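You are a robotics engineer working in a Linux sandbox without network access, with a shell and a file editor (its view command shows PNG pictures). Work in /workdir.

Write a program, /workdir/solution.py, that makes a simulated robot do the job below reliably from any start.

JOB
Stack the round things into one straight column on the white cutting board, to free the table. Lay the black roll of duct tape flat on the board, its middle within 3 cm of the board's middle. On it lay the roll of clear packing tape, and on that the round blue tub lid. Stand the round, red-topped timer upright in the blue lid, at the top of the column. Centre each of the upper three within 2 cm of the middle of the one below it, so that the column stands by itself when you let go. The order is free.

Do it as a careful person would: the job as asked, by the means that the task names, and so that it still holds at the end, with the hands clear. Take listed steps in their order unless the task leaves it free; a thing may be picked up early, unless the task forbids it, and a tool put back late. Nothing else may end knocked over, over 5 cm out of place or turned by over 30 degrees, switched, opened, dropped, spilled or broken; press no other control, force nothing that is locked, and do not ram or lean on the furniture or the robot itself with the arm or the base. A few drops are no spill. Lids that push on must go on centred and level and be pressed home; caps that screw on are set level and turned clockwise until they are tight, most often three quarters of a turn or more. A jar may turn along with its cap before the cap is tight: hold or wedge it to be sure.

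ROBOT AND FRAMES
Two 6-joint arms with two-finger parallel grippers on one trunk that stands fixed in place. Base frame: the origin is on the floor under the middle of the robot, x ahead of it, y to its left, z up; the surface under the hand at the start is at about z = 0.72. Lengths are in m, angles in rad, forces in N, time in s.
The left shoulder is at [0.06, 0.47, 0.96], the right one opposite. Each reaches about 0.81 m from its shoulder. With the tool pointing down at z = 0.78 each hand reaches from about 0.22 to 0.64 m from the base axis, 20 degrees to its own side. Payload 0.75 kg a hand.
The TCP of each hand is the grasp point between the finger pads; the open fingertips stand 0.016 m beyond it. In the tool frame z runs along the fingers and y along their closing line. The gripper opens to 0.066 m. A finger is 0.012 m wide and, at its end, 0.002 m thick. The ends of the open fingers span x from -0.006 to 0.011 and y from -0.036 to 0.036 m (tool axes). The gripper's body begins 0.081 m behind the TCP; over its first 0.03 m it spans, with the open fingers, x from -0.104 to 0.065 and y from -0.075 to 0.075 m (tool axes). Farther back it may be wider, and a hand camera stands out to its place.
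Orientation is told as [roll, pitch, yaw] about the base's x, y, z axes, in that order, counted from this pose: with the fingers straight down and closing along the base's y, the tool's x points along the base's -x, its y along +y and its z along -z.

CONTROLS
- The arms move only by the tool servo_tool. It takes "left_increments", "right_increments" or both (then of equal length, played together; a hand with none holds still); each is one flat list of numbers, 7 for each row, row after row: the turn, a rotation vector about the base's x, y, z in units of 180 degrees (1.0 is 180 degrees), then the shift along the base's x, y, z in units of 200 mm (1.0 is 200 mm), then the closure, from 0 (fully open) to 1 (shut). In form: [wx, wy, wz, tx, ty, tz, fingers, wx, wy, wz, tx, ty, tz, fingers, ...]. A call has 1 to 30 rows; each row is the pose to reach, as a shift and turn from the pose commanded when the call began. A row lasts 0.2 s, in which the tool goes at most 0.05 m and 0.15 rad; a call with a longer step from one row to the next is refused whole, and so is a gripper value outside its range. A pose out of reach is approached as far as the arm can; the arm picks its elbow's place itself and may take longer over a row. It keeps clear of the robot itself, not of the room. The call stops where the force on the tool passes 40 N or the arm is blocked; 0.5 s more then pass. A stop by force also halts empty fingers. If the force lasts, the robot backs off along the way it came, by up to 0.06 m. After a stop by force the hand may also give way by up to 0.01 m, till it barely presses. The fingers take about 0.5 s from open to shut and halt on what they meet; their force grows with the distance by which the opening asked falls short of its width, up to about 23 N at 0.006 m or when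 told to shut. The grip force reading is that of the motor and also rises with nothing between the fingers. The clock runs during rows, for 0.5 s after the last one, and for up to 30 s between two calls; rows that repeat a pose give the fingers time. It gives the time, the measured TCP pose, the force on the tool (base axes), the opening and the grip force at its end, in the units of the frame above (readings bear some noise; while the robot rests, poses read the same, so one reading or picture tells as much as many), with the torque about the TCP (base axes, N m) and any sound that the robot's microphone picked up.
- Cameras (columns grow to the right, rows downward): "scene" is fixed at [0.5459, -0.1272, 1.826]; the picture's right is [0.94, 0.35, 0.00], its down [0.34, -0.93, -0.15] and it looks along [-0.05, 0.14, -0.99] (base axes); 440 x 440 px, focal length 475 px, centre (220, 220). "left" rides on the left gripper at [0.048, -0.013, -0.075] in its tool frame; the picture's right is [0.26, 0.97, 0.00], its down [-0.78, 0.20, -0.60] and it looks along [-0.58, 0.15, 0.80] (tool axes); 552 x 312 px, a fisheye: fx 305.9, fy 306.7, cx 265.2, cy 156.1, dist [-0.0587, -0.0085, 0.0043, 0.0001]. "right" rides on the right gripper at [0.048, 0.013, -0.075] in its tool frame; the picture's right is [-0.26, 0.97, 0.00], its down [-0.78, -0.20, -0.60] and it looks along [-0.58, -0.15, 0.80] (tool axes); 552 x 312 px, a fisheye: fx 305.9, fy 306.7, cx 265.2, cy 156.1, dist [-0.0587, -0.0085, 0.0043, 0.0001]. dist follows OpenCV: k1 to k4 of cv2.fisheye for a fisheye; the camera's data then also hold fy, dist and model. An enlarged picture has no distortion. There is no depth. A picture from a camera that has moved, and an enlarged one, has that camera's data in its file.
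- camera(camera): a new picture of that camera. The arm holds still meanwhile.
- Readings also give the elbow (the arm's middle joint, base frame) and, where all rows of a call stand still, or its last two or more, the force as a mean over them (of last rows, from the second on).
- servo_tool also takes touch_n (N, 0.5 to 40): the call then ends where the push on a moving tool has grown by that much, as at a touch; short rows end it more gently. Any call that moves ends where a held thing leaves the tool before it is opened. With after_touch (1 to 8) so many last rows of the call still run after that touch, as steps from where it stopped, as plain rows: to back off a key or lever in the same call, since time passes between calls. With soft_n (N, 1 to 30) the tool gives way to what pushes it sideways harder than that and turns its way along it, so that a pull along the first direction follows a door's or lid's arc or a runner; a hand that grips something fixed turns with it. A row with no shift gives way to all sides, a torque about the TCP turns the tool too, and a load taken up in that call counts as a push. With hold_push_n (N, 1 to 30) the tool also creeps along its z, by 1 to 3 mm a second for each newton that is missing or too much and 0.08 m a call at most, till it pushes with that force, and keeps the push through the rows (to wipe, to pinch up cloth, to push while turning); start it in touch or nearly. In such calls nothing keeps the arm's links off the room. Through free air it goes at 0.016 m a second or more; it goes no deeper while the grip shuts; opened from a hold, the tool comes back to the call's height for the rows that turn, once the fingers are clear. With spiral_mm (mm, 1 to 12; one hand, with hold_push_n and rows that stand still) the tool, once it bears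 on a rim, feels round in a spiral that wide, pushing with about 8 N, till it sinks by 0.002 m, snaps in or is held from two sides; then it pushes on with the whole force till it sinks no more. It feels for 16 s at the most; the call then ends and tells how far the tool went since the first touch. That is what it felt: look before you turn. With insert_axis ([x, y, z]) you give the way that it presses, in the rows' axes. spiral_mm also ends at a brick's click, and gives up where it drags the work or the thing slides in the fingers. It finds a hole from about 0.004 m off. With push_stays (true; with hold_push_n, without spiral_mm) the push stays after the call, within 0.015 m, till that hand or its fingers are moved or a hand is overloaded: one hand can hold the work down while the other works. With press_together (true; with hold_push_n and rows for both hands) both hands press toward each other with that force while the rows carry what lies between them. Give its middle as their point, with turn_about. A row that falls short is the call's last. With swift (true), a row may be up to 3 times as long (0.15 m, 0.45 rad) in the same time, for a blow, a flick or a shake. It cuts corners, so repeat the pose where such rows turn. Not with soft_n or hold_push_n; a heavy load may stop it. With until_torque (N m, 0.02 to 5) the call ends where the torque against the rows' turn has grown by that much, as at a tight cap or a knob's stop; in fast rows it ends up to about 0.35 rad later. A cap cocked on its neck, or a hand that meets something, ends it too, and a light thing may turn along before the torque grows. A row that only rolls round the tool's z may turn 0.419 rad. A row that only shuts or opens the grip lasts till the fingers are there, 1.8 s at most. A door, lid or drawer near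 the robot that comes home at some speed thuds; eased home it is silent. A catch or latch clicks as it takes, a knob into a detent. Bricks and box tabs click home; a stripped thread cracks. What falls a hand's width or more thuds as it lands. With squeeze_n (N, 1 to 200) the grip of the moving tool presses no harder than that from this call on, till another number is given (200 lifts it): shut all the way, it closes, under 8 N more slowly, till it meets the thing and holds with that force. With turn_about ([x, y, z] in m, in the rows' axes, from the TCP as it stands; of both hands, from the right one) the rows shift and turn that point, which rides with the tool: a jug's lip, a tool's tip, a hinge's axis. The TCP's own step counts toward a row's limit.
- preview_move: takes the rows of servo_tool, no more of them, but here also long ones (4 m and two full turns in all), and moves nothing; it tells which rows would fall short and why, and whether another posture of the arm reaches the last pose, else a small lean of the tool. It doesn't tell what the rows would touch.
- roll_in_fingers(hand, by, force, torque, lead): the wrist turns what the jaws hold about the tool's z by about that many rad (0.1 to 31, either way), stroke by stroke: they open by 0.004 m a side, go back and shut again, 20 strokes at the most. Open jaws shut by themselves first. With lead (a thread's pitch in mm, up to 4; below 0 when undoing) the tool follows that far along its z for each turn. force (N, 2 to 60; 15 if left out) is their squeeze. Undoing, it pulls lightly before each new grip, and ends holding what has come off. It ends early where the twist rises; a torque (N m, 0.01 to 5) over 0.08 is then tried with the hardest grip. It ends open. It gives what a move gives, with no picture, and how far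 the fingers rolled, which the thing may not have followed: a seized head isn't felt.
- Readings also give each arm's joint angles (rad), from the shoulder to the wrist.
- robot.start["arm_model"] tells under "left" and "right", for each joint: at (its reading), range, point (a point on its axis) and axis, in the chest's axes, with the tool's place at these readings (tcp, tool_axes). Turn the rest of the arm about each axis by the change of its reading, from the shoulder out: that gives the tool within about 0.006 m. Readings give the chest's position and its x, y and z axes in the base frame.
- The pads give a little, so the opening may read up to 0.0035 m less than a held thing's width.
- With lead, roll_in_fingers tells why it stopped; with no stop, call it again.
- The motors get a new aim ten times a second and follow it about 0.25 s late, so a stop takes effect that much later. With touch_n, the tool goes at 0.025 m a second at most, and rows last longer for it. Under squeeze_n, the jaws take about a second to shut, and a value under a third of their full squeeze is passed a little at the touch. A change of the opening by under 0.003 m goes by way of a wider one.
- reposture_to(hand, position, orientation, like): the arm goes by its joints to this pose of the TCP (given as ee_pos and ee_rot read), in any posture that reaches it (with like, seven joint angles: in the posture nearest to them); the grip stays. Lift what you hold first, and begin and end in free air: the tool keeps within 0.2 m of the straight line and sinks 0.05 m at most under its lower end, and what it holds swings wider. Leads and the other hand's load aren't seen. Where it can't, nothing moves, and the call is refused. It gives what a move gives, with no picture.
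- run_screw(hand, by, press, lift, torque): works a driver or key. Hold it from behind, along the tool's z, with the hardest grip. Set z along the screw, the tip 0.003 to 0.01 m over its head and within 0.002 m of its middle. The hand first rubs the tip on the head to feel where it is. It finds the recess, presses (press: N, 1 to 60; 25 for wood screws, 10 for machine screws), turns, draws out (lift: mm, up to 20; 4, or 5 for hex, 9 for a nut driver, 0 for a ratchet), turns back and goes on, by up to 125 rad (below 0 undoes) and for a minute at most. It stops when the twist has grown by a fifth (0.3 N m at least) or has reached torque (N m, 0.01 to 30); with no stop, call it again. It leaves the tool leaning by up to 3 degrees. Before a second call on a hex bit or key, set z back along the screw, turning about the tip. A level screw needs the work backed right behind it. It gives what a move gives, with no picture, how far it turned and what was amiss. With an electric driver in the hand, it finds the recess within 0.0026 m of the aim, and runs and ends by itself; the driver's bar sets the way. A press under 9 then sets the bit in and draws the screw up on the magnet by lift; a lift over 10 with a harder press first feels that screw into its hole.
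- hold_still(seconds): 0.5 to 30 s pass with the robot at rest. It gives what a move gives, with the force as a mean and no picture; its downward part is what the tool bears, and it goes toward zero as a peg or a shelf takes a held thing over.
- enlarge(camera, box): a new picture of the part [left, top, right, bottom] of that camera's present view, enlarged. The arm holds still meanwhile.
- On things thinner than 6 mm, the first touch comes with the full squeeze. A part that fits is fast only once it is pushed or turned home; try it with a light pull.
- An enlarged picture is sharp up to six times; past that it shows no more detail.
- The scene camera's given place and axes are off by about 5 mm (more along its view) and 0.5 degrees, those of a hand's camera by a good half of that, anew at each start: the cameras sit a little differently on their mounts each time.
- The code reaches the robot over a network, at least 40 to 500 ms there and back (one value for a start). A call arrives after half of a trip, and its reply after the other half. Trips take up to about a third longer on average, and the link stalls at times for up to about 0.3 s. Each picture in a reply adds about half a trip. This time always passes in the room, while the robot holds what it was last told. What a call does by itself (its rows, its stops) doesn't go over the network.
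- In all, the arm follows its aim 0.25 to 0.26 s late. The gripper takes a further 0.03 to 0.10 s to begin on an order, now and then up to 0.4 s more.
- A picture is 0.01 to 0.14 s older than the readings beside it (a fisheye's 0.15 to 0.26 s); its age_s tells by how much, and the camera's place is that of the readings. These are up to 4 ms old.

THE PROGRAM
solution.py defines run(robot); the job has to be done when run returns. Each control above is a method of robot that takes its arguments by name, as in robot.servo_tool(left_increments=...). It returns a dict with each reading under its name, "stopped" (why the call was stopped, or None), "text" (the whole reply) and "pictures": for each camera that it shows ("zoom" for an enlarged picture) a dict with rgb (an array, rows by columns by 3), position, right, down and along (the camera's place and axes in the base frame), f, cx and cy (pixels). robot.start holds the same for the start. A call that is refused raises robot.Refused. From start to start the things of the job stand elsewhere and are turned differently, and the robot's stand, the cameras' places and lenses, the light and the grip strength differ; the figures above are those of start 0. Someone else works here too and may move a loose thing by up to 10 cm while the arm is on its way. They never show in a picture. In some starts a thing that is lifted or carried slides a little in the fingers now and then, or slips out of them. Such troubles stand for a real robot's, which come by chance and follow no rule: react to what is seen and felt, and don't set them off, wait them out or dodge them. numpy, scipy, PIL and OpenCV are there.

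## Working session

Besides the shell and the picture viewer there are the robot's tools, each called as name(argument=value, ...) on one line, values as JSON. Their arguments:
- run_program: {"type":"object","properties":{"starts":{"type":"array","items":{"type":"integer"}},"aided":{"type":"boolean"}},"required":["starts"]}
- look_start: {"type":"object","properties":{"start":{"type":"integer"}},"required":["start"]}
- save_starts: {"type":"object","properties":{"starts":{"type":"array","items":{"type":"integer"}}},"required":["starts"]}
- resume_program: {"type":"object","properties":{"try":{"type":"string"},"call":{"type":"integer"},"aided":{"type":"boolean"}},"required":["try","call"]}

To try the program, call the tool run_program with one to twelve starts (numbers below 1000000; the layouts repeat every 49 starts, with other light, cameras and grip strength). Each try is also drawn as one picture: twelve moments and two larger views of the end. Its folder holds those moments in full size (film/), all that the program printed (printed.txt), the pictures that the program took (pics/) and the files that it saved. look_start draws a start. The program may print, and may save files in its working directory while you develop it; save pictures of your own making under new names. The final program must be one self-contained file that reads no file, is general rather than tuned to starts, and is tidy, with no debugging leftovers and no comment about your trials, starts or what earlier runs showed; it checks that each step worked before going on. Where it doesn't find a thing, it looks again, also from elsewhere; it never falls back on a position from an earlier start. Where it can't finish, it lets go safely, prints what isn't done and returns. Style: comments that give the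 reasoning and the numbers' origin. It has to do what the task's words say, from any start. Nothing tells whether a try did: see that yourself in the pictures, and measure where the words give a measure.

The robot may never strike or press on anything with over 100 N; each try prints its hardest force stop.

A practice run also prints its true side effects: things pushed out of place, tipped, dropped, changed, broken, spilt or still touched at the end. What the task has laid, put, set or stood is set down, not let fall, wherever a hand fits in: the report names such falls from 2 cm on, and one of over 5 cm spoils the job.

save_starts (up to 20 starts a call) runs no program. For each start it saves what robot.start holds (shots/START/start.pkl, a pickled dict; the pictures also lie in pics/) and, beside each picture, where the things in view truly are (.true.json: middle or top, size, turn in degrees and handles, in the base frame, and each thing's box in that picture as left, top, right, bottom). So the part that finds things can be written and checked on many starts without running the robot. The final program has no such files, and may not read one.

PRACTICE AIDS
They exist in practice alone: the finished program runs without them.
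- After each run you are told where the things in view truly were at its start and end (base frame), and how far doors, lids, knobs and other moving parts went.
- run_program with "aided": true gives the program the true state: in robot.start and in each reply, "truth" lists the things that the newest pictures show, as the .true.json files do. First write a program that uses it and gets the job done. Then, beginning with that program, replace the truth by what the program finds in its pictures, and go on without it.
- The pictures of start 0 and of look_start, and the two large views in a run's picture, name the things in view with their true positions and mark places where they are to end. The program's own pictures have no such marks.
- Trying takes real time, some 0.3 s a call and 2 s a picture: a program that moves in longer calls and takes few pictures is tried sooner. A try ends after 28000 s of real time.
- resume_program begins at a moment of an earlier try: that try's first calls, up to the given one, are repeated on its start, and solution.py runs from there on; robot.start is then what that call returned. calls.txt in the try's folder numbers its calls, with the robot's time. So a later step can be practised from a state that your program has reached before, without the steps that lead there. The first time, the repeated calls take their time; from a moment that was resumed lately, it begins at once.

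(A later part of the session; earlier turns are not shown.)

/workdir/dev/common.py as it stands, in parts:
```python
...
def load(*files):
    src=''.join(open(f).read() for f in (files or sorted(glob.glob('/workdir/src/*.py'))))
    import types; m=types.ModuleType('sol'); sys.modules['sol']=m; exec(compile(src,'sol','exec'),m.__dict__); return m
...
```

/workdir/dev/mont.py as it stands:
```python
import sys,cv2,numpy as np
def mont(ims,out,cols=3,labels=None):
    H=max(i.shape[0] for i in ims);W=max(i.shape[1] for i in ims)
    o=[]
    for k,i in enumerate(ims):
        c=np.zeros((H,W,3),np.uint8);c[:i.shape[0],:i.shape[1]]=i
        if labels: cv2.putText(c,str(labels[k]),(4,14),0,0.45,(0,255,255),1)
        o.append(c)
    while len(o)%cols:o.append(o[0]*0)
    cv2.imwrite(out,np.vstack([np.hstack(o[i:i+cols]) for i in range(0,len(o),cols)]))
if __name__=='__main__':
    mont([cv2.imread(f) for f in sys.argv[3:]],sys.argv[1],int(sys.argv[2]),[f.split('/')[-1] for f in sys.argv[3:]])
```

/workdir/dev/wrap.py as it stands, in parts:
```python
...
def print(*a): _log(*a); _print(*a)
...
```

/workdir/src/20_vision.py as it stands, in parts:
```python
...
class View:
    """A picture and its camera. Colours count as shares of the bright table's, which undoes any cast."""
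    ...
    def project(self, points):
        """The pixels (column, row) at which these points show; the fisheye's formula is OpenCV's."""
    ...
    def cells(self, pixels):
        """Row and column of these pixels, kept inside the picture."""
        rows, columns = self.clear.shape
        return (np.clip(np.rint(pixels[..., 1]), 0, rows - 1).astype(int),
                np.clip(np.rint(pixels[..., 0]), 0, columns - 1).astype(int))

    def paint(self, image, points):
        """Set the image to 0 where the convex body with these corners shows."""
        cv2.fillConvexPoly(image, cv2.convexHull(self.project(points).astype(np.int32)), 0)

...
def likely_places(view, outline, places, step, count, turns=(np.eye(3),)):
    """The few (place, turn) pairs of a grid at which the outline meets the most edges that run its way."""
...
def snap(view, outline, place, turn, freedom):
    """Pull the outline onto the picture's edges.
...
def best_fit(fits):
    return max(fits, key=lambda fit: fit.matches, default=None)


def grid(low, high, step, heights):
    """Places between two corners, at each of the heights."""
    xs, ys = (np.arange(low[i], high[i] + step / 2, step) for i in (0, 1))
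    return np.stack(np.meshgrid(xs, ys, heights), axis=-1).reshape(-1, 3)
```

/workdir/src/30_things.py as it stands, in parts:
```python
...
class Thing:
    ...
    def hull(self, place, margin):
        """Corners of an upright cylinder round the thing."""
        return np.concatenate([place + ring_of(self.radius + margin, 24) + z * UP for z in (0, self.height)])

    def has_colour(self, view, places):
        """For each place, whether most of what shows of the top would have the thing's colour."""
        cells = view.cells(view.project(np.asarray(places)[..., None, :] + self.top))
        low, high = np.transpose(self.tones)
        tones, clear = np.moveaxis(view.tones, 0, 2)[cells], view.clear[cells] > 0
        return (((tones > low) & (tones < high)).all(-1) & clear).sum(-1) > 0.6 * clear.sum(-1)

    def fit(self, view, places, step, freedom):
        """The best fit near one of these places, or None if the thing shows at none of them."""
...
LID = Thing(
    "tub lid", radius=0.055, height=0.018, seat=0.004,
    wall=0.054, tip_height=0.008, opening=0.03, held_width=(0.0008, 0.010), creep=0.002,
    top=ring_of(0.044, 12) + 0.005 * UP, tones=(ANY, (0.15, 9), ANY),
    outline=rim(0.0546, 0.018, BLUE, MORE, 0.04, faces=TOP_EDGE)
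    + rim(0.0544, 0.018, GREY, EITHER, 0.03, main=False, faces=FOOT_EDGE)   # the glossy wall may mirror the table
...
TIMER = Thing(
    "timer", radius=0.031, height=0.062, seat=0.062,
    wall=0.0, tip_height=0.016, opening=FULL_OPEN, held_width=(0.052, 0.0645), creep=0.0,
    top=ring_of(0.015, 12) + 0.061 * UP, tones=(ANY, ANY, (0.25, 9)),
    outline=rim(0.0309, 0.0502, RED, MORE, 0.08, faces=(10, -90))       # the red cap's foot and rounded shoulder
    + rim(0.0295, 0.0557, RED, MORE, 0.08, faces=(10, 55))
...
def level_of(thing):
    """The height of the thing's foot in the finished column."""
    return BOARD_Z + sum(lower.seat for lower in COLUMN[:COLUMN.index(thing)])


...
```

run_program(starts=[39,40,41,42,43,44,45,46,47,48], aided=false)

```text
start 39: the program ran to its end; ended at 401 s after 223 calls; force stops 0; side effects: none; picture: runs/026_start39/film.png
truly, at the start (base frame, m): duct tape middle [0.706, 0.257, 0.744], turned 5.0 degrees; cutting board top [0.529, -0.11, 0.731], turned -88.0 degrees; packing tape roll middle [0.448, 0.281, 0.744], turned 151.0 degrees; tub lid middle [0.722, -0.378, 0.729], turned -10.0 degrees; kitchen timer middle [0.481, -0.374, 0.737], turned -76.0 degrees; cutting board middle [0.529, -0.11, 0.726], turned -88.0 degrees; timer dial middle [0.481, -0.374, 0.768], turned to 0.0 degrees (shut 0.0, open 355.0); steel ruler middle [0.506, 0.097, 0.721], turned -179.0 degrees
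truly, at the end (base frame, m): duct tape middle [0.525, -0.115, 0.755], turned -72.0 degrees; packing tape roll middle [0.524, -0.112, 0.803], turned 93.0 degrees; tub lid middle [0.531, -0.105, 0.836], turned 8.0 degrees; kitchen timer middle [0.529, -0.107, 0.849], turned -53.0 degrees; tape machine lever middle [0.468, -0.695, 0.833], turned to -0.0 degrees (shut 0.0, open 65.0); tape machine cover middle [0.413, -0.605, 0.799], turned to -0.0 degrees (shut 0.0, open 105.0); glue gun switch middle [0.462, -0.828, 0.83], slid to 0.0 (shut 0.0, open 0.007); glue stick in the gun middle [0.433, -0.877, 0.825], slid to 0.0 (shut 0.0, open 0.055); hot glue gun middle [0.478, -0.8, 0.774], turned 60.0 degrees; tape machine middle [0.458, -0.605, 0.76], turned -90.0 degrees; glue gun trigger middle [0.472, -0.81, 0.763], turned to -0.0 degrees (shut 0.0, open 20.0); pencil middle [0.48, -0.465, 0.724], turned 7.0 degrees; hot glue gun plug middle [0.46, -1.078, 0.86], turned -180.0 degrees; hot glue gun cord middle [0.457, -1.0, 0.744]
truly, parts that move: timer dial turns from 0 (shut) to 355 (open) degrees: 0 at the start, 0 to 0.2 on the way, 0.2 at the end; tape machine lever turns from 0 (shut) to 65 (open) degrees: -0 at the start, -0 to -0 on the way, -0 at the end; tape machine cover turns from 0 (shut) to 105 (open) degrees: -0 at the start, -0 to -0 on the way, -0 at the end; glue gun switch slides from 0 (shut) to 7 (open) mm: 0 at the start, 0 to 0 on the way, 0 at the end; glue stick in the gun slides from 0 (shut) to 55 (open) mm: 0 at the start, 0 to 0 on the way, 0 at the end; glue gun trigger turns from 0 (shut) to 20 (open) degrees: -0 at the start, -0 to -0 on the way, -0 at the end; loose tape end turns from -12 (shut) to 100 (open) degrees: 0 at the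 start, -0.1 to 1.6 on the way, 0.1 at the end; end of the front tape strip turns from 0 (shut) to 150 (open) degrees: -0.1 at the start, -0.1 to -0.1 on the way, -0.1 at the end
The column stands.

start 40: the program ran to its end; ended at 349 s after 191 calls; force stops 0; side effects: none; picture: runs/026_start40/film.png
truly, at the start (base frame, m): duct tape middle [0.724, 0.356, 0.744], turned 157.0 degrees; cutting board top [0.47, 0.049, 0.731], turned 92.0 degrees; packing tape roll middle [0.323, 0.36, 0.744], turned -175.0 degrees; tub lid middle [0.519, -0.316, 0.729], turned 169.0 degrees; kitchen timer middle [0.371, -0.226, 0.737], turned -143.0 degrees; loose tape end middle [0.384, 0.324, 0.744], turned to 0.0 degrees (shut -12.0, open 100.0); steel ruler middle [0.456, 0.251, 0.721], turned -179.0 degrees; timer dial middle [0.371, -0.226, 0.768], turned to 0.0 degrees (shut 0.0, open 355.0); cutting board middle [0.47, 0.049, 0.726], turned 92.0 degrees; tape strip middle [0.594, 0.473, 0.72], turned -110.0 degrees
truly, at the end (base frame, m): duct tape middle [0.471, 0.044, 0.755], turned 97.0 degrees; packing tape roll middle [0.465, 0.048, 0.803], turned -153.0 degrees; tub lid middle [0.469, 0.052, 0.836], turned -110.0 degrees; kitchen timer middle [0.468, 0.049, 0.849], turned -75.0 degrees; tape machine lever middle [0.418, -0.645, 0.833], turned to -0.0 degrees (shut 0.0, open 65.0); glue gun switch middle [0.412, -0.778, 0.83], slid to 0.0 (shut 0.0, open 0.007); glue stick in the gun middle [0.383, -0.827, 0.825], slid to 0.0 (shut 0.0, open 0.055); tape machine cover middle [0.363, -0.555, 0.799], turned to -0.0 degrees (shut 0.0, open 105.0); hot glue gun middle [0.428, -0.75, 0.774], turned 60.0 degrees; glue gun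 trigger middle [0.422, -0.76, 0.763], turned to -0.0 degrees (shut 0.0, open 20.0); tape machine middle [0.408, -0.555, 0.76], turned -90.0 degrees; hot glue gun plug middle [0.41, -1.028, 0.86], turned -180.0 degrees; hot glue gun cord middle [0.407, -0.95, 0.744]; five-cornered cardboard offcut middle [0.505, -0.866, 0.722], turned -78.0 degrees; pencil middle [0.43, -0.415, 0.724], turned 7.0 degrees; cardboard patch middle [0.6, -0.712, 0.722], turned -5.0 degrees
truly, parts that move: loose tape end turns from -12 (shut) to 100 (open) degrees: 0 at the start, -0.4 to 0 on the way, -0.4 at the end; timer dial turns from 0 (shut) to 355 (open) degrees: 0 at the start, 0 to 0 on the way, 0 at the end; tape machine lever turns from 0 (shut) to 65 (open) degrees: -0 at the start, -0 to -0 on the way, -0 at the end; glue gun switch slides from 0 (shut) to 7 (open) mm: 0 at the start, 0 to 0 on the way, 0 at the end; glue stick in the gun slides from 0 (shut) to 55 (open) mm: 0 at the start, 0 to 0 on the way, 0 at the end; tape machine cover turns from 0 (shut) to 105 (open) degrees: -0 at the start, -0 to -0 on the way, -0 at the end; glue gun trigger turns from 0 (shut) to 20 (open) degrees: -0 at the start, -0 to -0 on the way, -0 at the end; bend of the front tape strip turns from 0 (shut) to 100 (open) degrees: -0.2 at the start, -0.2 to -0.2 on the way, -0.2 at the end
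Looking again after this: the duct tape has slipped from the fingers.
Once more after this: stopped in row 1 (left hand): the held thing left the tool; the commanded pose is now the measured one.
Looking again after this: stopped in row 5 (right hand): the held thing left the tool; the commanded pose is now the measured one.
The column stands.

start 41: the program ran to its end; ended at 316 s after 198 calls; force stops 0; side effects: none; picture: runs/026_start41/film.png
truly, at the start (base frame, m): duct tape middle [0.675, 0.317, 0.744], turned 86.0 degrees; cutting board top [0.512, -0.011, 0.731], turned 90.0 degrees; packing tape roll middle [0.387, 0.387, 0.744], turned 36.0 degrees; tub lid middle [0.677, -0.357, 0.729], turned 41.0 degrees; kitchen timer middle [0.502, -0.348, 0.737], turned 49.0 degrees; cutting board middle [0.512, -0.011, 0.726], turned 90.0 degrees; steel ruler middle [0.456, 0.195, 0.721], turned -180.0 degrees; timer dial middle [0.502, -0.348, 0.768], turned to 0.0 degrees (shut 0.0, open 355.0); loose tape end middle [0.316, 0.386, 0.744], turned to 0.0 degrees (shut -12.0, open 100.0)
truly, at the end (base frame, m): duct tape middle [0.518, -0.017, 0.755], turned 69.0 degrees; cutting board top [0.512, -0.011, 0.731], turned 90.0 degrees; packing tape roll middle [0.508, -0.016, 0.803], turned -91.0 degrees; tub lid middle [0.504, -0.011, 0.836], turned 90.0 degrees; kitchen timer middle [0.5, -0.017, 0.849], turned 112.0 degrees; tape machine lever middle [0.418, -0.695, 0.833], turned to -0.0 degrees (shut 0.0, open 65.0); tape machine cover middle [0.363, -0.605, 0.799], turned to -0.0 degrees (shut 0.0, open 105.0); glue gun switch middle [0.411, -0.828, 0.83], slid to 0.0 (shut 0.0, open 0.007); glue stick in the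 gun middle [0.383, -0.877, 0.825], slid to 0.0 (shut 0.0, open 0.055); hot glue gun middle [0.428, -0.8, 0.774], turned 60.0 degrees; tape machine middle [0.408, -0.605, 0.76], turned -90.0 degrees; glue gun trigger middle [0.422, -0.81, 0.763], turned to -0.0 degrees (shut 0.0, open 20.0); pencil middle [0.43, -0.465, 0.724], turned 7.0 degrees; hot glue gun plug middle [0.41, -1.078, 0.86], turned 180.0 degrees; hot glue gun cord middle [0.407, -1.0, 0.744]; five-cornered cardboard offcut middle [0.505, -0.916, 0.722], turned -78.0 degrees
truly, parts that move: timer dial turns from 0 (shut) to 355 (open) degrees: 0 at the start, 0 to 0.3 on the way, 0.3 at the end; loose tape end turns from -12 (shut) to 100 (open) degrees: 0 at the start, 0 to 3 on the way, 2.8 at the end; tape machine lever turns from 0 (shut) to 65 (open) degrees: -0 at the start, -0 to -0 on the way, -0 at the end; tape machine cover turns from 0 (shut) to 105 (open) degrees: -0 at the start, -0 to -0 on the way, -0 at the end; glue gun trigger turns from 0 (shut) to 20 (open) degrees: -0 at the start, -0 to -0 on the way, -0 at the end; bend of the front tape strip turns from 0 (shut) to 100 (open) degrees: -0.2 at the start, -0.2 to -0.2 on the way, -0.2 at the end; end of the front tape strip turns from 0 (shut) to 150 (open) degrees: -0.1 at the start, -0.1 to -0.1 on the way, -0.1 at the end; end of the middle tape strip turns from 0 (shut) to 150 (open) degrees: -24 at the start, -24 to -24 on the way, -24 at the end
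Looking again after this: stopped in row 8 (right hand): the held thing left the tool; the commanded pose is now the measured one.
Looking again after this: stopped in row 7 (right hand): the held thing left the tool; the commanded pose is now the measured one.
The column stands.

start 42: the program ran to its end; ended at 342 s after 211 calls; force stops 0; side effects: none; picture: runs/026_start42/film.png
truly, at the start (base frame, m): duct tape middle [0.669, 0.28, 0.744], turned 167.0 degrees; cutting board top [0.451, -0.116, 0.731], turned -89.0 degrees; packing tape roll middle [0.456, 0.179, 0.744], turned -66.0 degrees; tub lid middle [0.623, -0.384, 0.729], turned -103.0 degrees; kitchen timer middle [0.462, -0.388, 0.737], turned 161.0 degrees; cutting board middle [0.451, -0.116, 0.726], turned -89.0 degrees; timer dial middle [0.462, -0.388, 0.768], turned to 0.0 degrees (shut 0.0, open 355.0); pencil middle [0.43, -0.465, 0.724], turned 7.0 degrees; steel ruler middle [0.456, 0.073, 0.721], turned -180.0 degrees; cardboard strip middle [0.575, -0.485, 0.722], turned 3.0 degrees; tape machine cover middle [0.363, -0.605, 0.799], turned to -0.0 degrees (shut 0.0, open 105.0)
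truly, at the end (base frame, m): duct tape middle [0.448, -0.115, 0.755], turned 123.0 degrees; packing tape roll middle [0.446, -0.115, 0.803], turned -110.0 degrees; tub lid middle [0.45, -0.111, 0.836], turned -77.0 degrees; kitchen timer middle [0.453, -0.107, 0.849], turned -168.0 degrees; tape machine lever middle [0.418, -0.695, 0.833], turned to -0.0 degrees (shut 0.0, open 65.0); tape machine cover middle [0.363, -0.605, 0.799], turned to -0.0 degrees (shut 0.0, open 105.0); glue gun switch middle [0.411, -0.828, 0.83], slid to 0.0 (shut 0.0, open 0.007); glue stick in the gun middle [0.383, -0.877, 0.825], slid to 0.0 (shut 0.0, open 0.055); hot glue gun middle [0.428, -0.8, 0.774], turned 60.0 degrees; tape machine middle [0.408, -0.605, 0.76], turned -90.0 degrees; glue gun trigger middle [0.422, -0.81, 0.763], turned to -0.0 degrees (shut 0.0, open 20.0); pencil middle [0.43, -0.465, 0.724], turned 7.0 degrees; hot glue gun plug middle [0.41, -1.078, 0.86], turned 180.0 degrees; hot glue gun cord middle [0.407, -1.0, 0.744]; five-cornered cardboard offcut middle [0.505, -0.916, 0.722], turned -78.0 degrees; cardboard patch middle [0.6, -0.762, 0.722], turned -5.0 degrees
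truly, parts that move: timer dial turns from 0 (shut) to 355 (open) degrees: 0 at the start, 0 to 0 on the way, 0 at the end; tape machine cover turns from 0 (shut) to 105 (open) degrees: -0 at the start, -0 to -0 on the way, -0 at the end; tape machine lever turns from 0 (shut) to 65 (open) degrees: -0 at the start, -0 to -0 on the way, -0 at the end; glue gun switch slides from 0 (shut) to 7 (open) mm: 0 at the start, 0 to 0 on the way, 0 at the end; glue stick in the gun slides from 0 (shut) to 55 (open) mm: 0 at the start, 0 to 0 on the way, 0 at the end; glue gun trigger turns from 0 (shut) to 20 (open) degrees: -0 at the start, -0 to -0 on the way, -0 at the end; loose tape end turns from -12 (shut) to 100 (open) degrees: 0 at the start, 0 to 1 on the way, 1 at the end; end of the front tape strip turns from 0 (shut) to 150 (open) degrees: -0.1 at the start, -0.1 to -0.1 on the way, -0.1 at the end
Looking again after this: the left hand's camera does not show the packing tape where it was.
The column stands.

start 43: the program ran to its end; ended at 323 s after 169 calls; force stops 0; side effects: none; picture: runs/026_start43/film.png
truly, at the start (base frame, m): duct tape middle [0.651, 0.284, 0.744], turned 2.0 degrees; cutting board top [0.529, -0.001, 0.731], turned -88.0 degrees; packing tape roll middle [0.411, 0.3, 0.744], turned 77.0 degrees; tub lid middle [0.633, -0.359, 0.729], turned 138.0 degrees; kitchen timer middle [0.471, -0.307, 0.737], turned 104.0 degrees; loose tape end middle [0.358, 0.252, 0.744], turned to 0.0 degrees (shut -12.0, open 100.0); steel ruler middle [0.506, 0.206, 0.721], turned -180.0 degrees; cutting board middle [0.529, -0.001, 0.726], turned -88.0 degrees; timer dial middle [0.471, -0.307, 0.768], turned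 to 0.0 degrees (shut 0.0, open 355.0)
truly, at the end (base frame, m): duct tape middle [0.533, -0.001, 0.755], turned 11.0 degrees; cutting board top [0.529, -0.001, 0.731], turned -88.0 degrees; packing tape roll middle [0.531, 0.0, 0.803], turned 123.0 degrees; tub lid middle [0.538, 0.003, 0.836], turned 173.0 degrees; kitchen timer middle [0.541, 0.006, 0.849], turned 75.0 degrees; tape machine lever middle [0.468, -0.695, 0.833], turned to -0.0 degrees (shut 0.0, open 65.0); tape machine cover middle [0.413, -0.605, 0.799], turned to -0.0 degrees (shut 0.0, open 105.0); glue gun switch middle [0.461, -0.828, 0.83], slid to 0.0 (shut 0.0, open 0.007); glue stick in the gun middle [0.433, -0.877, 0.825], slid to 0.0 (shut 0.0, open 0.055); hot glue gun middle [0.478, -0.8, 0.774], turned 60.0 degrees; tape machine middle [0.458, -0.605, 0.76], turned -90.0 degrees; glue gun trigger middle [0.472, -0.81, 0.763], turned to -0.0 degrees (shut 0.0, open 20.0); pencil middle [0.48, -0.465, 0.724], turned 7.0 degrees; hot glue gun plug middle [0.46, -1.078, 0.86], turned 180.0 degrees; hot glue gun cord middle [0.457, -1.0, 0.744]
truly, parts that move: loose tape end turns from -12 (shut) to 100 (open) degrees: 0 at the start, -1.2 to 0 on the way, -1.2 at the end; timer dial turns from 0 (shut) to 355 (open) degrees: 0 at the start, 0 to 0 on the way, 0 at the end; tape machine lever turns from 0 (shut) to 65 (open) degrees: -0 at the start, -0 to -0 on the way, -0 at the end; tape machine cover turns from 0 (shut) to 105 (open) degrees: -0 at the start, -0 to -0 on the way, -0 at the end; glue stick in the gun slides from 0 (shut) to 55 (open) mm: 0 at the start, 0 to 0 on the way, 0 at the end; end of the front tape strip turns from 0 (shut) to 150 (open) degrees: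 -0.1 at the start, -0.1 to -0.1 on the way, -0.1 at the end; end of the middle tape strip turns from 0 (shut) to 150 (open) degrees: -24 at the start, -24 to -24 on the way, -24 at the end; bend of the front tape strip turns from 0 (shut) to 100 (open) degrees: -0.2 at the start, -0.2 to -0.2 on the way, -0.2 at the end
Looking again after this: the left hand's camera does not show the packing tape where it was.
The column stands.

start 44: the program ran to its end; ended at 266 s after 156 calls; force stops 0; side effects: none; picture: runs/026_start44/film.png
truly, at the start (base frame, m): duct tape middle [0.711, 0.279, 0.744], turned -169.0 degrees; cutting board top [0.5, -0.063, 0.731], turned 92.0 degrees; packing tape roll middle [0.525, 0.296, 0.744], turned -71.0 degrees; tub lid middle [0.652, -0.323, 0.729], turned 68.0 degrees; kitchen timer middle [0.484, -0.324, 0.737], turned -17.0 degrees; steel ruler middle [0.456, 0.154, 0.721], turned -180.0 degrees; loose tape end middle [0.544, 0.364, 0.744], turned to 0.0 degrees (shut -12.0, open 100.0); cutting board middle [0.5, -0.063, 0.726], turned 92.0 degrees; timer dial middle [0.484, -0.324, 0.768], turned to 0.0 degrees (shut 0.0, open 355.0); pencil middle [0.43, -0.415, 0.724], turned 7.0 degrees
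truly, at the end (base frame, m): duct tape middle [0.5, -0.062, 0.755], turned 171.0 degrees; cutting board top [0.5, -0.063, 0.731], turned 92.0 degrees; packing tape roll middle [0.505, -0.065, 0.803], turned -18.0 degrees; tub lid middle [0.507, -0.058, 0.836], turned 94.0 degrees; kitchen timer middle [0.509, -0.059, 0.849], turned 9.0 degrees; tape machine lever middle [0.418, -0.645, 0.833], turned to -0.0 degrees (shut 0.0, open 65.0); glue gun switch middle [0.411, -0.778, 0.83], slid to 0.0 (shut 0.0, open 0.007); glue stick in the gun middle [0.383, -0.827, 0.825], slid to 0.0 (shut 0.0, open 0.055); tape machine cover middle [0.363, -0.555, 0.799], turned to -0.0 degrees (shut 0.0, open 105.0); hot glue gun middle [0.428, -0.75, 0.774], turned 60.0 degrees; glue gun trigger middle [0.422, -0.76, 0.763], turned to -0.0 degrees (shut 0.0, open 20.0); tape machine middle [0.408, -0.555, 0.76], turned -90.0 degrees; hot glue gun plug middle [0.41, -1.028, 0.86], turned 180.0 degrees; hot glue gun cord middle [0.407, -0.95, 0.744]; five-cornered cardboard offcut middle [0.505, -0.866, 0.722], turned -78.0 degrees; pencil middle [0.43, -0.415, 0.724], turned 7.0 degrees
truly, parts that move: loose tape end turns from -12 (shut) to 100 (open) degrees: 0 at the start, 0 to 0.3 on the way, -0 at the end; timer dial turns from 0 (shut) to 355 (open) degrees: 0 at the start, 0 to 0 on the way, 0 at the end; tape machine lever turns from 0 (shut) to 65 (open) degrees: -0 at the start, -0 to -0 on the way, -0 at the end; glue gun switch slides from 0 (shut) to 7 (open) mm: 0 at the start, 0 to 0 on the way, 0 at the end; glue stick in the gun slides from 0 (shut) to 55 (open) mm: 0 at the start, 0 to 0 on the way, 0 at the end; tape machine cover turns from 0 (shut) to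 105 (open) degrees: -0 at the start, -0 to -0 on the way, -0 at the end; glue gun trigger turns from 0 (shut) to 20 (open) degrees: -0 at the start, -0 to -0 on the way, -0 at the end; bend of the front tape strip turns from 0 (shut) to 100 (open) degrees: -0.2 at the start, -0.2 to -0.2 on the way, -0.2 at the end
The column stands.

start 45: the program ran to its end; ended at 578 s after 283 calls; force stops 0; side effects: none; picture: runs/026_start45/film.png
truly, at the start (base frame, m): duct tape middle [0.661, 0.245, 0.744], turned 88.0 degrees; cutting board top [0.479, -0.105, 0.731], turned -88.0 degrees; packing tape roll middle [0.354, 0.338, 0.744], turned -104.0 degrees; tub lid middle [0.65, -0.346, 0.729], turned 175.0 degrees; kitchen timer middle [0.46, -0.378, 0.737], turned -89.0 degrees; cutting board middle [0.479, -0.105, 0.726], turned -88.0 degrees; loose tape end middle [0.408, 0.385, 0.744], turned to 0.0 degrees (shut -12.0, open 100.0); steel ruler middle [0.456, 0.101, 0.721], turned -179.0 degrees; tape strip middle [0.594, 0.423, 0.72], turned -110.0 degrees; timer dial middle [0.46, -0.378, 0.768], turned to 0.0 degrees (shut 0.0, open 355.0); end of the front tape strip middle [0.604, 0.451, 0.72], turned to -0.1 degrees (shut 0.0, open 150.0); pencil middle [0.43, -0.465, 0.724], turned 7.0 degrees
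truly, at the end (base frame, m): duct tape middle [0.467, -0.116, 0.755], turned -3.0 degrees; packing tape roll middle [0.471, -0.114, 0.803], turned -173.0 degrees; tub lid middle [0.473, -0.116, 0.836], turned -170.0 degrees; kitchen timer middle [0.472, -0.117, 0.849], turned -62.0 degrees; tape machine lever middle [0.418, -0.695, 0.833], turned to -0.0 degrees (shut 0.0, open 65.0); tape machine cover middle [0.363, -0.605, 0.799], turned to -0.0 degrees (shut 0.0, open 105.0); glue gun switch middle [0.412, -0.828, 0.83], slid to 0.0 (shut 0.0, open 0.007); glue stick in the gun middle [0.383, -0.877, 0.825], slid to 0.0 (shut 0.0, open 0.055); hot glue gun middle [0.428, -0.8, 0.774], turned 60.0 degrees; tape machine middle [0.408, -0.605, 0.76], turned -90.0 degrees; glue gun trigger middle [0.422, -0.81, 0.763], turned to -0.0 degrees (shut 0.0, open 20.0); pencil middle [0.43, -0.465, 0.724], turned 7.0 degrees; hot glue gun plug middle [0.41, -1.078, 0.86], turned -180.0 degrees; hot glue gun cord middle [0.407, -1.0, 0.744]; five-cornered cardboard offcut middle [0.505, -0.916, 0.722], turned -78.0 degrees; cardboard patch middle [0.6, -0.762, 0.722], turned -5.0 degrees
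truly, parts that move: loose tape end turns from -12 (shut) to 100 (open) degrees: 0 at the start, -0.8 to 0 on the way, -0.7 at the end; timer dial turns from 0 (shut) to 355 (open) degrees: 0 at the start, 0 to 0 on the way, 0 at the end; end of the front tape strip turns from 0 (shut) to 150 (open) degrees: -0.1 at the start, -0.1 to -0.1 on the way, -0.1 at the end; tape machine lever turns from 0 (shut) to 65 (open) degrees: -0 at the start, -0 to -0 on the way, -0 at the end; tape machine cover turns from 0 (shut) to 105 (open) degrees: -0 at the start, -0 to -0 on the way, -0 at the end; glue gun trigger turns from 0 (shut) to 20 (open) degrees: -0 at the start, -0 to -0 on the way, -0 at the end; bend of the front tape strip turns from 0 (shut) to 100 (open) degrees: -0.2 at the start, -0.2 to -0.2 on the way, -0.2 at the end; glue stick in the gun slides from 0 (shut) to 55 (open) mm: 0 at the start, 0 to 0 on the way, 0 at the end
Once more after this: no camera shows the tub lid resting level.
The column stands.

start 46: the program ran to its end; ended at 459 s after 265 calls; force stops 0; side effects: none; picture: runs/026_start46/film.png
truly, at the start (base frame, m): duct tape middle [0.689, 0.225, 0.744], turned -141.0 degrees; cutting board top [0.442, -0.15, 0.731], turned 88.0 degrees; packing tape roll middle [0.478, 0.248, 0.744], turned -60.0 degrees; tub lid middle [0.611, -0.443, 0.729], turned -174.0 degrees; kitchen timer middle [0.381, -0.395, 0.737], turned -34.0 degrees; cutting board middle [0.442, -0.15, 0.726], turned 88.0 degrees; timer dial middle [0.381, -0.395, 0.768], turned to 0.0 degrees (shut 0.0, open 355.0); steel ruler middle [0.456, 0.056, 0.721], turned -180.0 degrees; pencil middle [0.43, -0.515, 0.724], turned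 7.0 degrees
truly, at the end (base frame, m): duct tape middle [0.437, -0.156, 0.755], turned 144.0 degrees; packing tape roll middle [0.438, -0.153, 0.803], turned -153.0 degrees; tub lid middle [0.439, -0.158, 0.836], turned -125.0 degrees; kitchen timer middle [0.444, -0.151, 0.849], turned -10.0 degrees; tape machine lever middle [0.418, -0.745, 0.833], turned to -0.0 degrees (shut 0.0, open 65.0); tape machine cover middle [0.363, -0.655, 0.799], turned to -0.0 degrees (shut 0.0, open 105.0); glue gun switch middle [0.411, -0.878, 0.83], slid to 0.0 (shut 0.0, open 0.007); tape machine middle [0.408, -0.655, 0.76], turned -90.0 degrees; glue stick in the gun middle [0.383, -0.927, 0.825], slid to 0.0 (shut 0.0, open 0.055); hot glue gun middle [0.428, -0.85, 0.774], turned 60.0 degrees; glue gun trigger middle [0.422, -0.86, 0.763], turned to -0.0 degrees (shut 0.0, open 20.0); pencil middle [0.43, -0.515, 0.724], turned 7.0 degrees; marker pen middle [0.615, -0.731, 0.729], turned -55.0 degrees; cardboard patch middle [0.6, -0.812, 0.722], turned -5.0 degrees; cardboard strip middle [0.575, -0.535, 0.722], turned 3.0 degrees; five-cornered cardboard offcut middle [0.505, -0.966, 0.722], turned -78.0 degrees
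truly, parts that move: timer dial turns from 0 (shut) to 355 (open) degrees: 0 at the start, 0 to 0 on the way, 0 at the end; tape machine cover turns from 0 (shut) to 105 (open) degrees: -0 at the start, -0 to -0 on the way, -0 at the end; tape machine lever turns from 0 (shut) to 65 (open) degrees: -0 at the start, -0 to -0 on the way, -0 at the end; glue gun trigger turns from 0 (shut) to 20 (open) degrees: -0 at the start, -0 to -0 on the way, -0 at the end; loose tape end turns from -12 (shut) to 100 (open) degrees: 0 at the start, 0 to 0.2 on the way, 0.2 at the end; end of the front tape strip turns from 0 (shut) to 150 (open) degrees: -0.1 at the start, -0.1 to -0.1 on the way, -0.1 at the end; end of the back tape strip turns from 0 (shut) to 150 (open) degrees: -23.9 at the start, -23.9 to -23.9 on the way, -23.9 at the end; bend of the front tape strip turns from 0 (shut) to 100 (open) degrees: -0.2 at the start, -0.2 to -0.2 on the way, -0.2 at the end
The column stands.

start 47: the program ran to its end; ended at 337 s after 161 calls; force stops 0; side effects: none; picture: runs/026_start47/film.png
truly, at the start (base frame, m): duct tape middle [0.569, 0.286, 0.744], turned 154.0 degrees; cutting board top [0.44, -0.048, 0.731], turned -88.0 degrees; packing tape roll middle [0.378, 0.313, 0.744], turned 86.0 degrees; tub lid middle [0.646, -0.308, 0.729], turned -98.0 degrees; kitchen timer middle [0.438, -0.317, 0.737], turned 20.0 degrees; loose tape end middle [0.333, 0.258, 0.744], turned to 0.0 degrees (shut -12.0, open 100.0); steel ruler middle [0.417, 0.158, 0.721], turned -179.0 degrees; cutting board middle [0.44, -0.048, 0.726], turned -88.0 degrees; timer dial middle [0.438, -0.317, 0.768], turned to 0.0 degrees (shut 0.0, open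 355.0)
truly, at the end (base frame, m): duct tape middle [0.443, -0.049, 0.755], turned 121.0 degrees; cutting board top [0.44, -0.048, 0.731], turned -88.0 degrees; packing tape roll middle [0.441, -0.051, 0.803], turned -24.0 degrees; tub lid middle [0.441, -0.046, 0.836], turned -81.0 degrees; kitchen timer middle [0.436, -0.045, 0.849], turned 55.0 degrees; tape machine lever middle [0.418, -0.695, 0.833], turned to -0.0 degrees (shut 0.0, open 65.0); tape machine cover middle [0.363, -0.605, 0.799], turned to -0.0 degrees (shut 0.0, open 105.0); glue gun switch middle [0.412, -0.828, 0.83], slid to 0.0 (shut 0.0, open 0.007); glue stick in the gun middle [0.383, -0.877, 0.825], slid to 0.0 (shut 0.0, open 0.055); hot glue gun middle [0.428, -0.8, 0.774], turned 60.0 degrees; tape machine middle [0.408, -0.605, 0.76], turned -90.0 degrees; glue gun trigger middle [0.422, -0.81, 0.763], turned to -0.0 degrees (shut 0.0, open 20.0); pencil middle [0.43, -0.465, 0.724], turned 7.0 degrees; hot glue gun plug middle [0.41, -1.078, 0.86], turned -180.0 degrees; hot glue gun cord middle [0.407, -1.0, 0.744]; five-cornered cardboard offcut middle [0.505, -0.916, 0.722], turned -78.0 degrees
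truly, parts that move: loose tape end turns from -12 (shut) to 100 (open) degrees: 0 at the start, 0 to 1.2 on the way, 1.1 at the end; timer dial turns from 0 (shut) to 355 (open) degrees: 0 at the start, 0 to 0 on the way, 0 at the end; tape machine lever turns from 0 (shut) to 65 (open) degrees: -0 at the start, -0 to -0 on the way, -0 at the end; tape machine cover turns from 0 (shut) to 105 (open) degrees: -0 at the start, -0 to -0 on the way, -0 at the end; glue gun switch slides from 0 (shut) to 7 (open) mm: 0 at the start, 0 to 0 on the way, 0 at the end; glue stick in the gun slides from 0 (shut) to 55 (open) mm: 0 at the start, 0 to 0 on the way, 0 at the end; glue gun trigger turns from 0 (shut) to 20 (open) degrees: -0 at the start, -0 to -0 on the way, -0 at the end; end of the front tape strip turns from 0 (shut) to 150 (open) degrees: -0.1 at the start, -0.1 to -0.1 on the way, -0.1 at the end
Looking again after this: the right hand's camera does not show the timer where it was.
The column stands.

start 48: the program ran to its end; ended at 277 s after 164 calls; force stops 0; side effects: none; picture: runs/026_start48/film.png
truly, at the start (base frame, m): duct tape middle [0.636, 0.266, 0.744], turned 127.0 degrees; cutting board top [0.479, -0.065, 0.731], turned -88.0 degrees; packing tape roll middle [0.435, 0.304, 0.744], turned -73.0 degrees; tub lid middle [0.625, -0.434, 0.729], turned 112.0 degrees; kitchen timer middle [0.43, -0.361, 0.737], turned -24.0 degrees; timer dial middle [0.43, -0.361, 0.768], turned to 0.0 degrees (shut 0.0, open 355.0); cutting board middle [0.479, -0.065, 0.726], turned -88.0 degrees; steel ruler middle [0.456, 0.142, 0.721], turned -180.0 degrees; loose tape end middle [0.457, 0.372, 0.744], turned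 to 0.0 degrees (shut -12.0, open 100.0); tape strip middle [0.594, 0.372, 0.72], turned -110.0 degrees; pencil middle [0.43, -0.515, 0.724], turned 7.0 degrees
truly, at the end (base frame, m): duct tape middle [0.479, -0.068, 0.755], turned 128.0 degrees; cutting board top [0.479, -0.065, 0.731], turned -88.0 degrees; packing tape roll middle [0.479, -0.068, 0.803], turned 176.0 degrees; tub lid middle [0.476, -0.062, 0.836], turned 150.0 degrees; kitchen timer middle [0.484, -0.057, 0.849], turned 12.0 degrees; tape machine lever middle [0.418, -0.745, 0.833], turned to -0.0 degrees (shut 0.0, open 65.0); tape machine cover middle [0.363, -0.655, 0.799], turned to -0.0 degrees (shut 0.0, open 105.0); glue gun switch middle [0.411, -0.878, 0.83], slid to 0.0 (shut 0.0, open 0.007); tape machine middle [0.408, -0.655, 0.76], turned -90.0 degrees; glue stick in the gun middle [0.383, -0.927, 0.825], slid to 0.0 (shut 0.0, open 0.055); hot glue gun middle [0.428, -0.85, 0.774], turned 60.0 degrees; glue gun trigger middle [0.422, -0.86, 0.763], turned to -0.0 degrees (shut 0.0, open 20.0); pencil middle [0.43, -0.515, 0.724], turned 7.0 degrees; marker pen middle [0.615, -0.731, 0.729], turned -55.0 degrees; cardboard patch middle [0.6, -0.812, 0.722], turned -5.0 degrees; cardboard strip middle [0.575, -0.535, 0.722], turned 3.0 degrees
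truly, parts that move: timer dial turns from 0 (shut) to 355 (open) degrees: 0 at the start, 0 to 0 on the way, 0 at the end; loose tape end turns from -12 (shut) to 100 (open) degrees: 0 at the start, 0 to 1.1 on the way, 0.8 at the end; tape machine lever turns from 0 (shut) to 65 (open) degrees: -0 at the start, -0 to -0 on the way, -0 at the end; tape machine cover turns from 0 (shut) to 105 (open) degrees: -0 at the start, -0 to -0 on the way, -0 at the end; glue gun switch slides from 0 (shut) to 7 (open) mm: 0 at the start, 0 to 0 on the way, 0 at the end; glue gun trigger turns from 0 (shut) to 20 (open) degrees: -0 at the start, -0 to -0 on the way, -0 at the end; bend of the front tape strip turns from 0 (shut) to 100 (open) degrees: -0.2 at the start, -0.2 to -0.2 on the way, -0.2 at the end; end of the front tape strip turns from 0 (shut) to 150 (open) degrees: -0.1 at the start, -0.1 to -0.1 on the way, -0.1 at the end
The column stands.
```

```bash
cd /workdir && cp solution.py dev/final_026.py && python - <<'E'
import numpy as np
R={39:[(.529,-.11),(.525,-.115),(.524,-.112),(.531,-.105),(.529,-.107)],
40:[(.47,.049),(.471,.044),(.465,.048),(.469,.052),(.468,.049)],
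41:[(.512,-.011),(.518,-.017),(.508,-.016),(.504,-.011),(.5,-.017)],
42:[(.451,-.116),(.448,-.115),(.446,-.115),(.45,-.111),(.453,-.107)],
43:[(.529,-.001),(.533,-.001),(.531,0),(.538,.003),(.541,.006)],
44:[(.5,-.063),(.5,-.062),(.505,-.065),(.507,-.058),(.509,-.059)],
45:[(.479,-.105),(.467,-.116),(.471,-.114),(.473,-.116),(.472,-.117)],
46:[(.442,-.15),(.437,-.156),(.438,-.153),(.439,-.158),(.444,-.151)],
47:[(.44,-.048),(.443,-.049),(.441,-.051),(.441,-.046),(.436,-.045)],
48:[(.479,-.065),(.479,-.068),(.479,-.068),(.476,-.062),(.484,-.057)]}
for s,p in R.items(): print(s,np.round(1000*np.linalg.norm(np.diff(p,axis=0),axis=1)))
E
ls runs/026_start45 runs/026_start45/film; ls runs/026_start45/pics | grep png | tr '\n' ' '
```

```text
39 [ 6.  3. 10.  3.]
40 [5. 7. 6. 3.]
41 [ 8. 10.  6.  7.]
42 [3. 2. 6. 5.]
43 [4. 2. 8. 4.]
44 [1. 6. 7. 2.]
45 [16.  4.  3.  1.]
46 [8. 3. 5. 9.]
47 [3. 3. 5. 5.]
48 [3. 0. 7. 9.]
runs/026_start45:
calls.txt
film
film.png
pics
printed.txt
solution.py

runs/026_start45/film:
00_0s.png
01_33s.png
02_57s.png
03_97s.png
04_122s.png
05_177s.png
06_220s.png
07_297s.png
08_361s.png
09_458s.png
10_536s.png
11_578s.png
000_left.png 000_right.png 000_scene.png 005_scene.png 006_zoom.png 007_zoom.png 009_zoom.png 010_zoom.png 014_left.png 020_left.png 031_left.png 035_left.png 038_left.png 056_scene.png 057_zoom.png 058_zoom.png 059_zoom.png 060_zoom.png 063_left.png 067_left.png 073_left.png 076_left.png 078_left.png 096_scene.png 097_zoom.png 098_zoom.png 099_zoom.png 100_zoom.png 103_right.png 106_right.png 116_right.png 118_zoom.png 119_right.png 123_zoom.png 124_right.png 141_scene.png 142_zoom.png 143_zoom.png 144_zoom.png 146_right.png 149_right.png 154_right.png 157_zoom.png 158_right.png 161_zoom.png 162_right.png 182_scene.png 183_zoom.png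 184_zoom.png 186_right.png 188_right.png 194_right.png 196_zoom.png 197_right.png 199_zoom.png 200_right.png 215_scene.png 216_zoom.png 217_zoom.png 218_zoom.png 220_left.png 222_left.png 224_left.png 228_right.png 230_right.png 232_right.png 235_scene.png 236_zoom.png 237_zoom.png 238_zoom.png 240_left.png 242_left.png 244_left.png 248_right.png 250_right.png 252_right.png 256_right.png 258_right.png 265_right.png 267_right.png 271_right.png 284_scene.png 285_zoom.png 286_zoom.png 287_zoom.png 289_right.png 293_right.png 301_right.png 303_zoom.png 304_right.png 307_zoom.png 308_right.png 323_scene.png 324_zoom.png 325_zoom.png 
```

View /workdir/runs/026_start45/film.png

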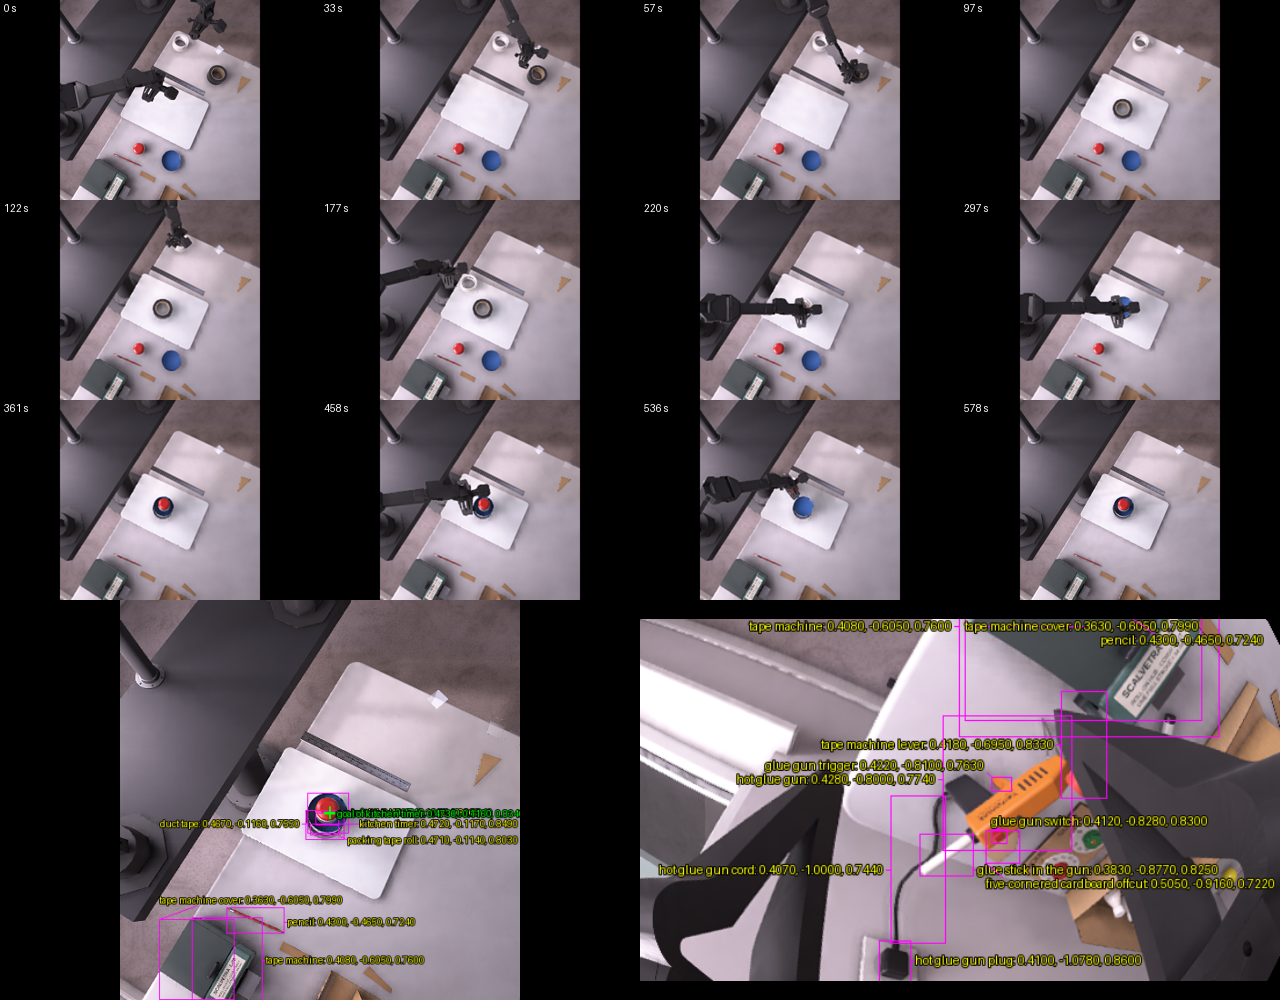

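```bash
cd /workdir && cat runs/026_start45/pics/217_zoom.json | head -c 900; echo; python - <<'E'
import cv2,numpy as np
ims=[cv2.imread(f'runs/026_start45/pics/{n}_zoom.png') for n in (184,217,237,325)]
print([i.shape for i in ims])
ims=[cv2.resize(i,(440,440)) for i in ims]
cv2.imwrite('dev/a.png',np.vstack([np.hstack(ims[:2]),np.hstack(ims[2:])]))
E
cat dev/common.py | head -60
```

```text
{"position": [0.5573, -0.3231, 1.7782], "right": [0.8742, 0.4856, 0.0], "down": [0.4683, -0.8431, -0.2642], "along": [-0.1283, 0.231, -0.9645], "f": 1630.4, "cx": 190.7, "cy": 163.4, "age_s": 0.062}
[(440, 440, 3), (440, 440, 3), (440, 440, 3), (440, 440, 3)]
import pickle,sys,glob,json,time
sys.path.insert(0,'/workdir/dev')
from mont import mont
def load(*files):
    src=''.join(open(f).read() for f in (files or sorted(glob.glob('/workdir/src/*.py'))))
    import types; m=types.ModuleType('sol'); sys.modules['sol']=m; exec(compile(src,'sol','exec'),m.__dict__); return m
import numpy as np,cv2
np.set_printoptions(precision=4,suppress=True,linewidth=220)
def truths(r):
    tr=r['truth']; tr=tr['things'] if isinstance(tr,dict) else tr
    return {t['name']:t for t in tr if 'centre' in t}
def draw(S,view,outline,place,turn,im=None,k=1):
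    if im is None:
        im=view.picture['rgb'][:,:,::-1].copy(); im[view.clear==0]//=2
        im=cv2.resize(im,None,fx=k,fy=k,interpolation=cv2.INTER_CUBIC)
    px,n,sh,cl=outline.seen(view,place,turn); off,f=S.nearest_edges(view,outline,px,n,3)
    for u,s,o,ff in zip(px,sh&cl,off,f):
        if s: cv2.circle(im,tuple(int(round((a+.5)*k-.5)) for a in u),1,(0,255,0) if ff and abs(o)<1.2 else (0,255,255) if ff else (255,0,255),-1)
    return im
```

View /workdir/dev/a.png

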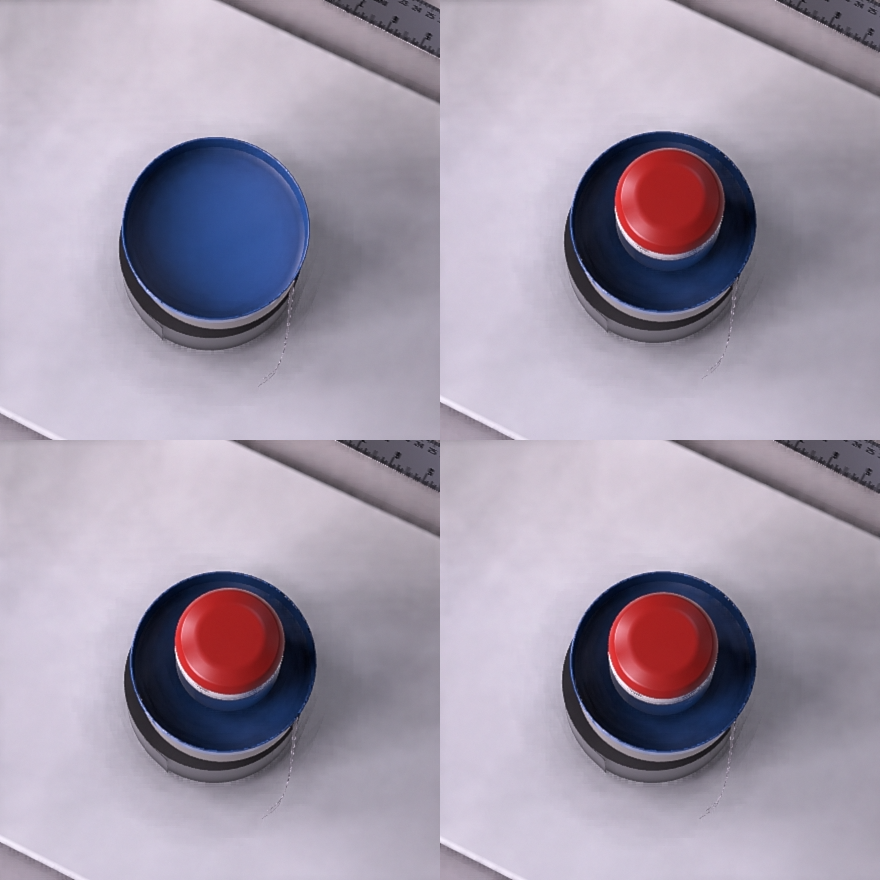

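```bash
cd /workdir && cat > dev/lid45.py <<'E'
from common import *
S=load()
def pic(d,n):
    p=json.load(open(f'{d}/pics/{n}.json')); p['rgb']=cv2.imread(f'{d}/pics/{n}.png')[:,:,::-1].copy()
    for k in ('position','right','down','along'): p[k]=np.array(p[k])
    return p
d='/workdir/runs/026_start45'
for n in ('184_zoom','217_zoom','237_zoom','325_zoom'):
    v=S.View(pic(d,n)); lid=np.array([.473,-.116,S.level_of(S.LID)]); tim=np.array([.472,-.117,S.level_of(S.TIMER)])
    if n!='184_zoom': v.paint(v.clear,S.TIMER.hull(tim,.003))
    places=S.grid(lid-.04,lid+.04,.003,[lid[2]])
    st=S.likely_places(v,S.LID.outline,places,.003,3)
    fs=[S.snap(v,S.LID.outline,*s,np.array([.01,.01,.01,.03,.03,0])) for s in st]
    f=S.best_fit(fs)
    c=v.cells(v.project(f.place+S.LID.top))
    print(n,f.place,f.support,f.in_view,S.LID.has_colour(v,f.place),v.tones[1][c].round(2),v.clear[c], S.LID.fit(v,places,.003,np.array([.01,.01,.01,.03,.03,0])) is not None)
    print('   grey',v.tones[0][c].round(2))
E
cd dev && python lid45.py; cd ..; python - <<'E'
import cv2,numpy as np
ims=[cv2.imread(f'runs/026_start45/pics/{n}.png') for n in ('228_right','230_right','232_right','248_right','250_right','252_right')]
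cv2.imwrite('dev/a.png',np.vstack([np.hstack(ims[i:i+2]) for i in (0,2,4)]))
E
```

```text
184_zoom [ 0.4637 -0.1204  0.8204] 1.0 1.0 True [0.45 0.43 0.41 0.41 0.39 0.31 0.24 0.2  0.2  0.26 0.38 0.45] [1 1 1 1 1 1 1 1 1 1 1 1] True
   grey [0.47 0.47 0.47 0.44 0.34 0.21 0.17 0.18 0.21 0.24 0.31 0.42]
217_zoom [ 0.4656 -0.1196  0.8221] 0.96875 1.0 False [ 0.34  0.14  0.11 -0.48 -0.72  0.22  0.13  0.13  0.13  0.19  0.32  0.34] [1 1 0 0 0 1 1 1 1 1 1 1] False
   grey [0.21 0.07 0.16 0.31 0.37 0.17 0.14 0.15 0.12 0.14 0.23 0.27]
237_zoom [ 0.4656 -0.1197  0.8222] 0.96875 1.0 False [ 0.34  0.14  0.11 -0.48 -0.72  0.23  0.13  0.12  0.13  0.2   0.31  0.34] [1 1 0 0 0 1 1 1 1 1 1 1] False
   grey [0.21 0.06 0.17 0.3  0.37 0.17 0.14 0.15 0.12 0.15 0.24 0.28]
325_zoom [ 0.4667 -0.1191  0.8222] 0.9375 1.0 True [ 0.33  0.16  0.22  0.07 -0.43  0.17  0.15  0.11  0.11  0.19  0.3   0.34] [1 1 0 0 0 1 1 1 1 1 1 1] True
   grey [0.21 0.07 0.2  0.39 0.43 0.16 0.13 0.14 0.09 0.13 0.22 0.25]
```

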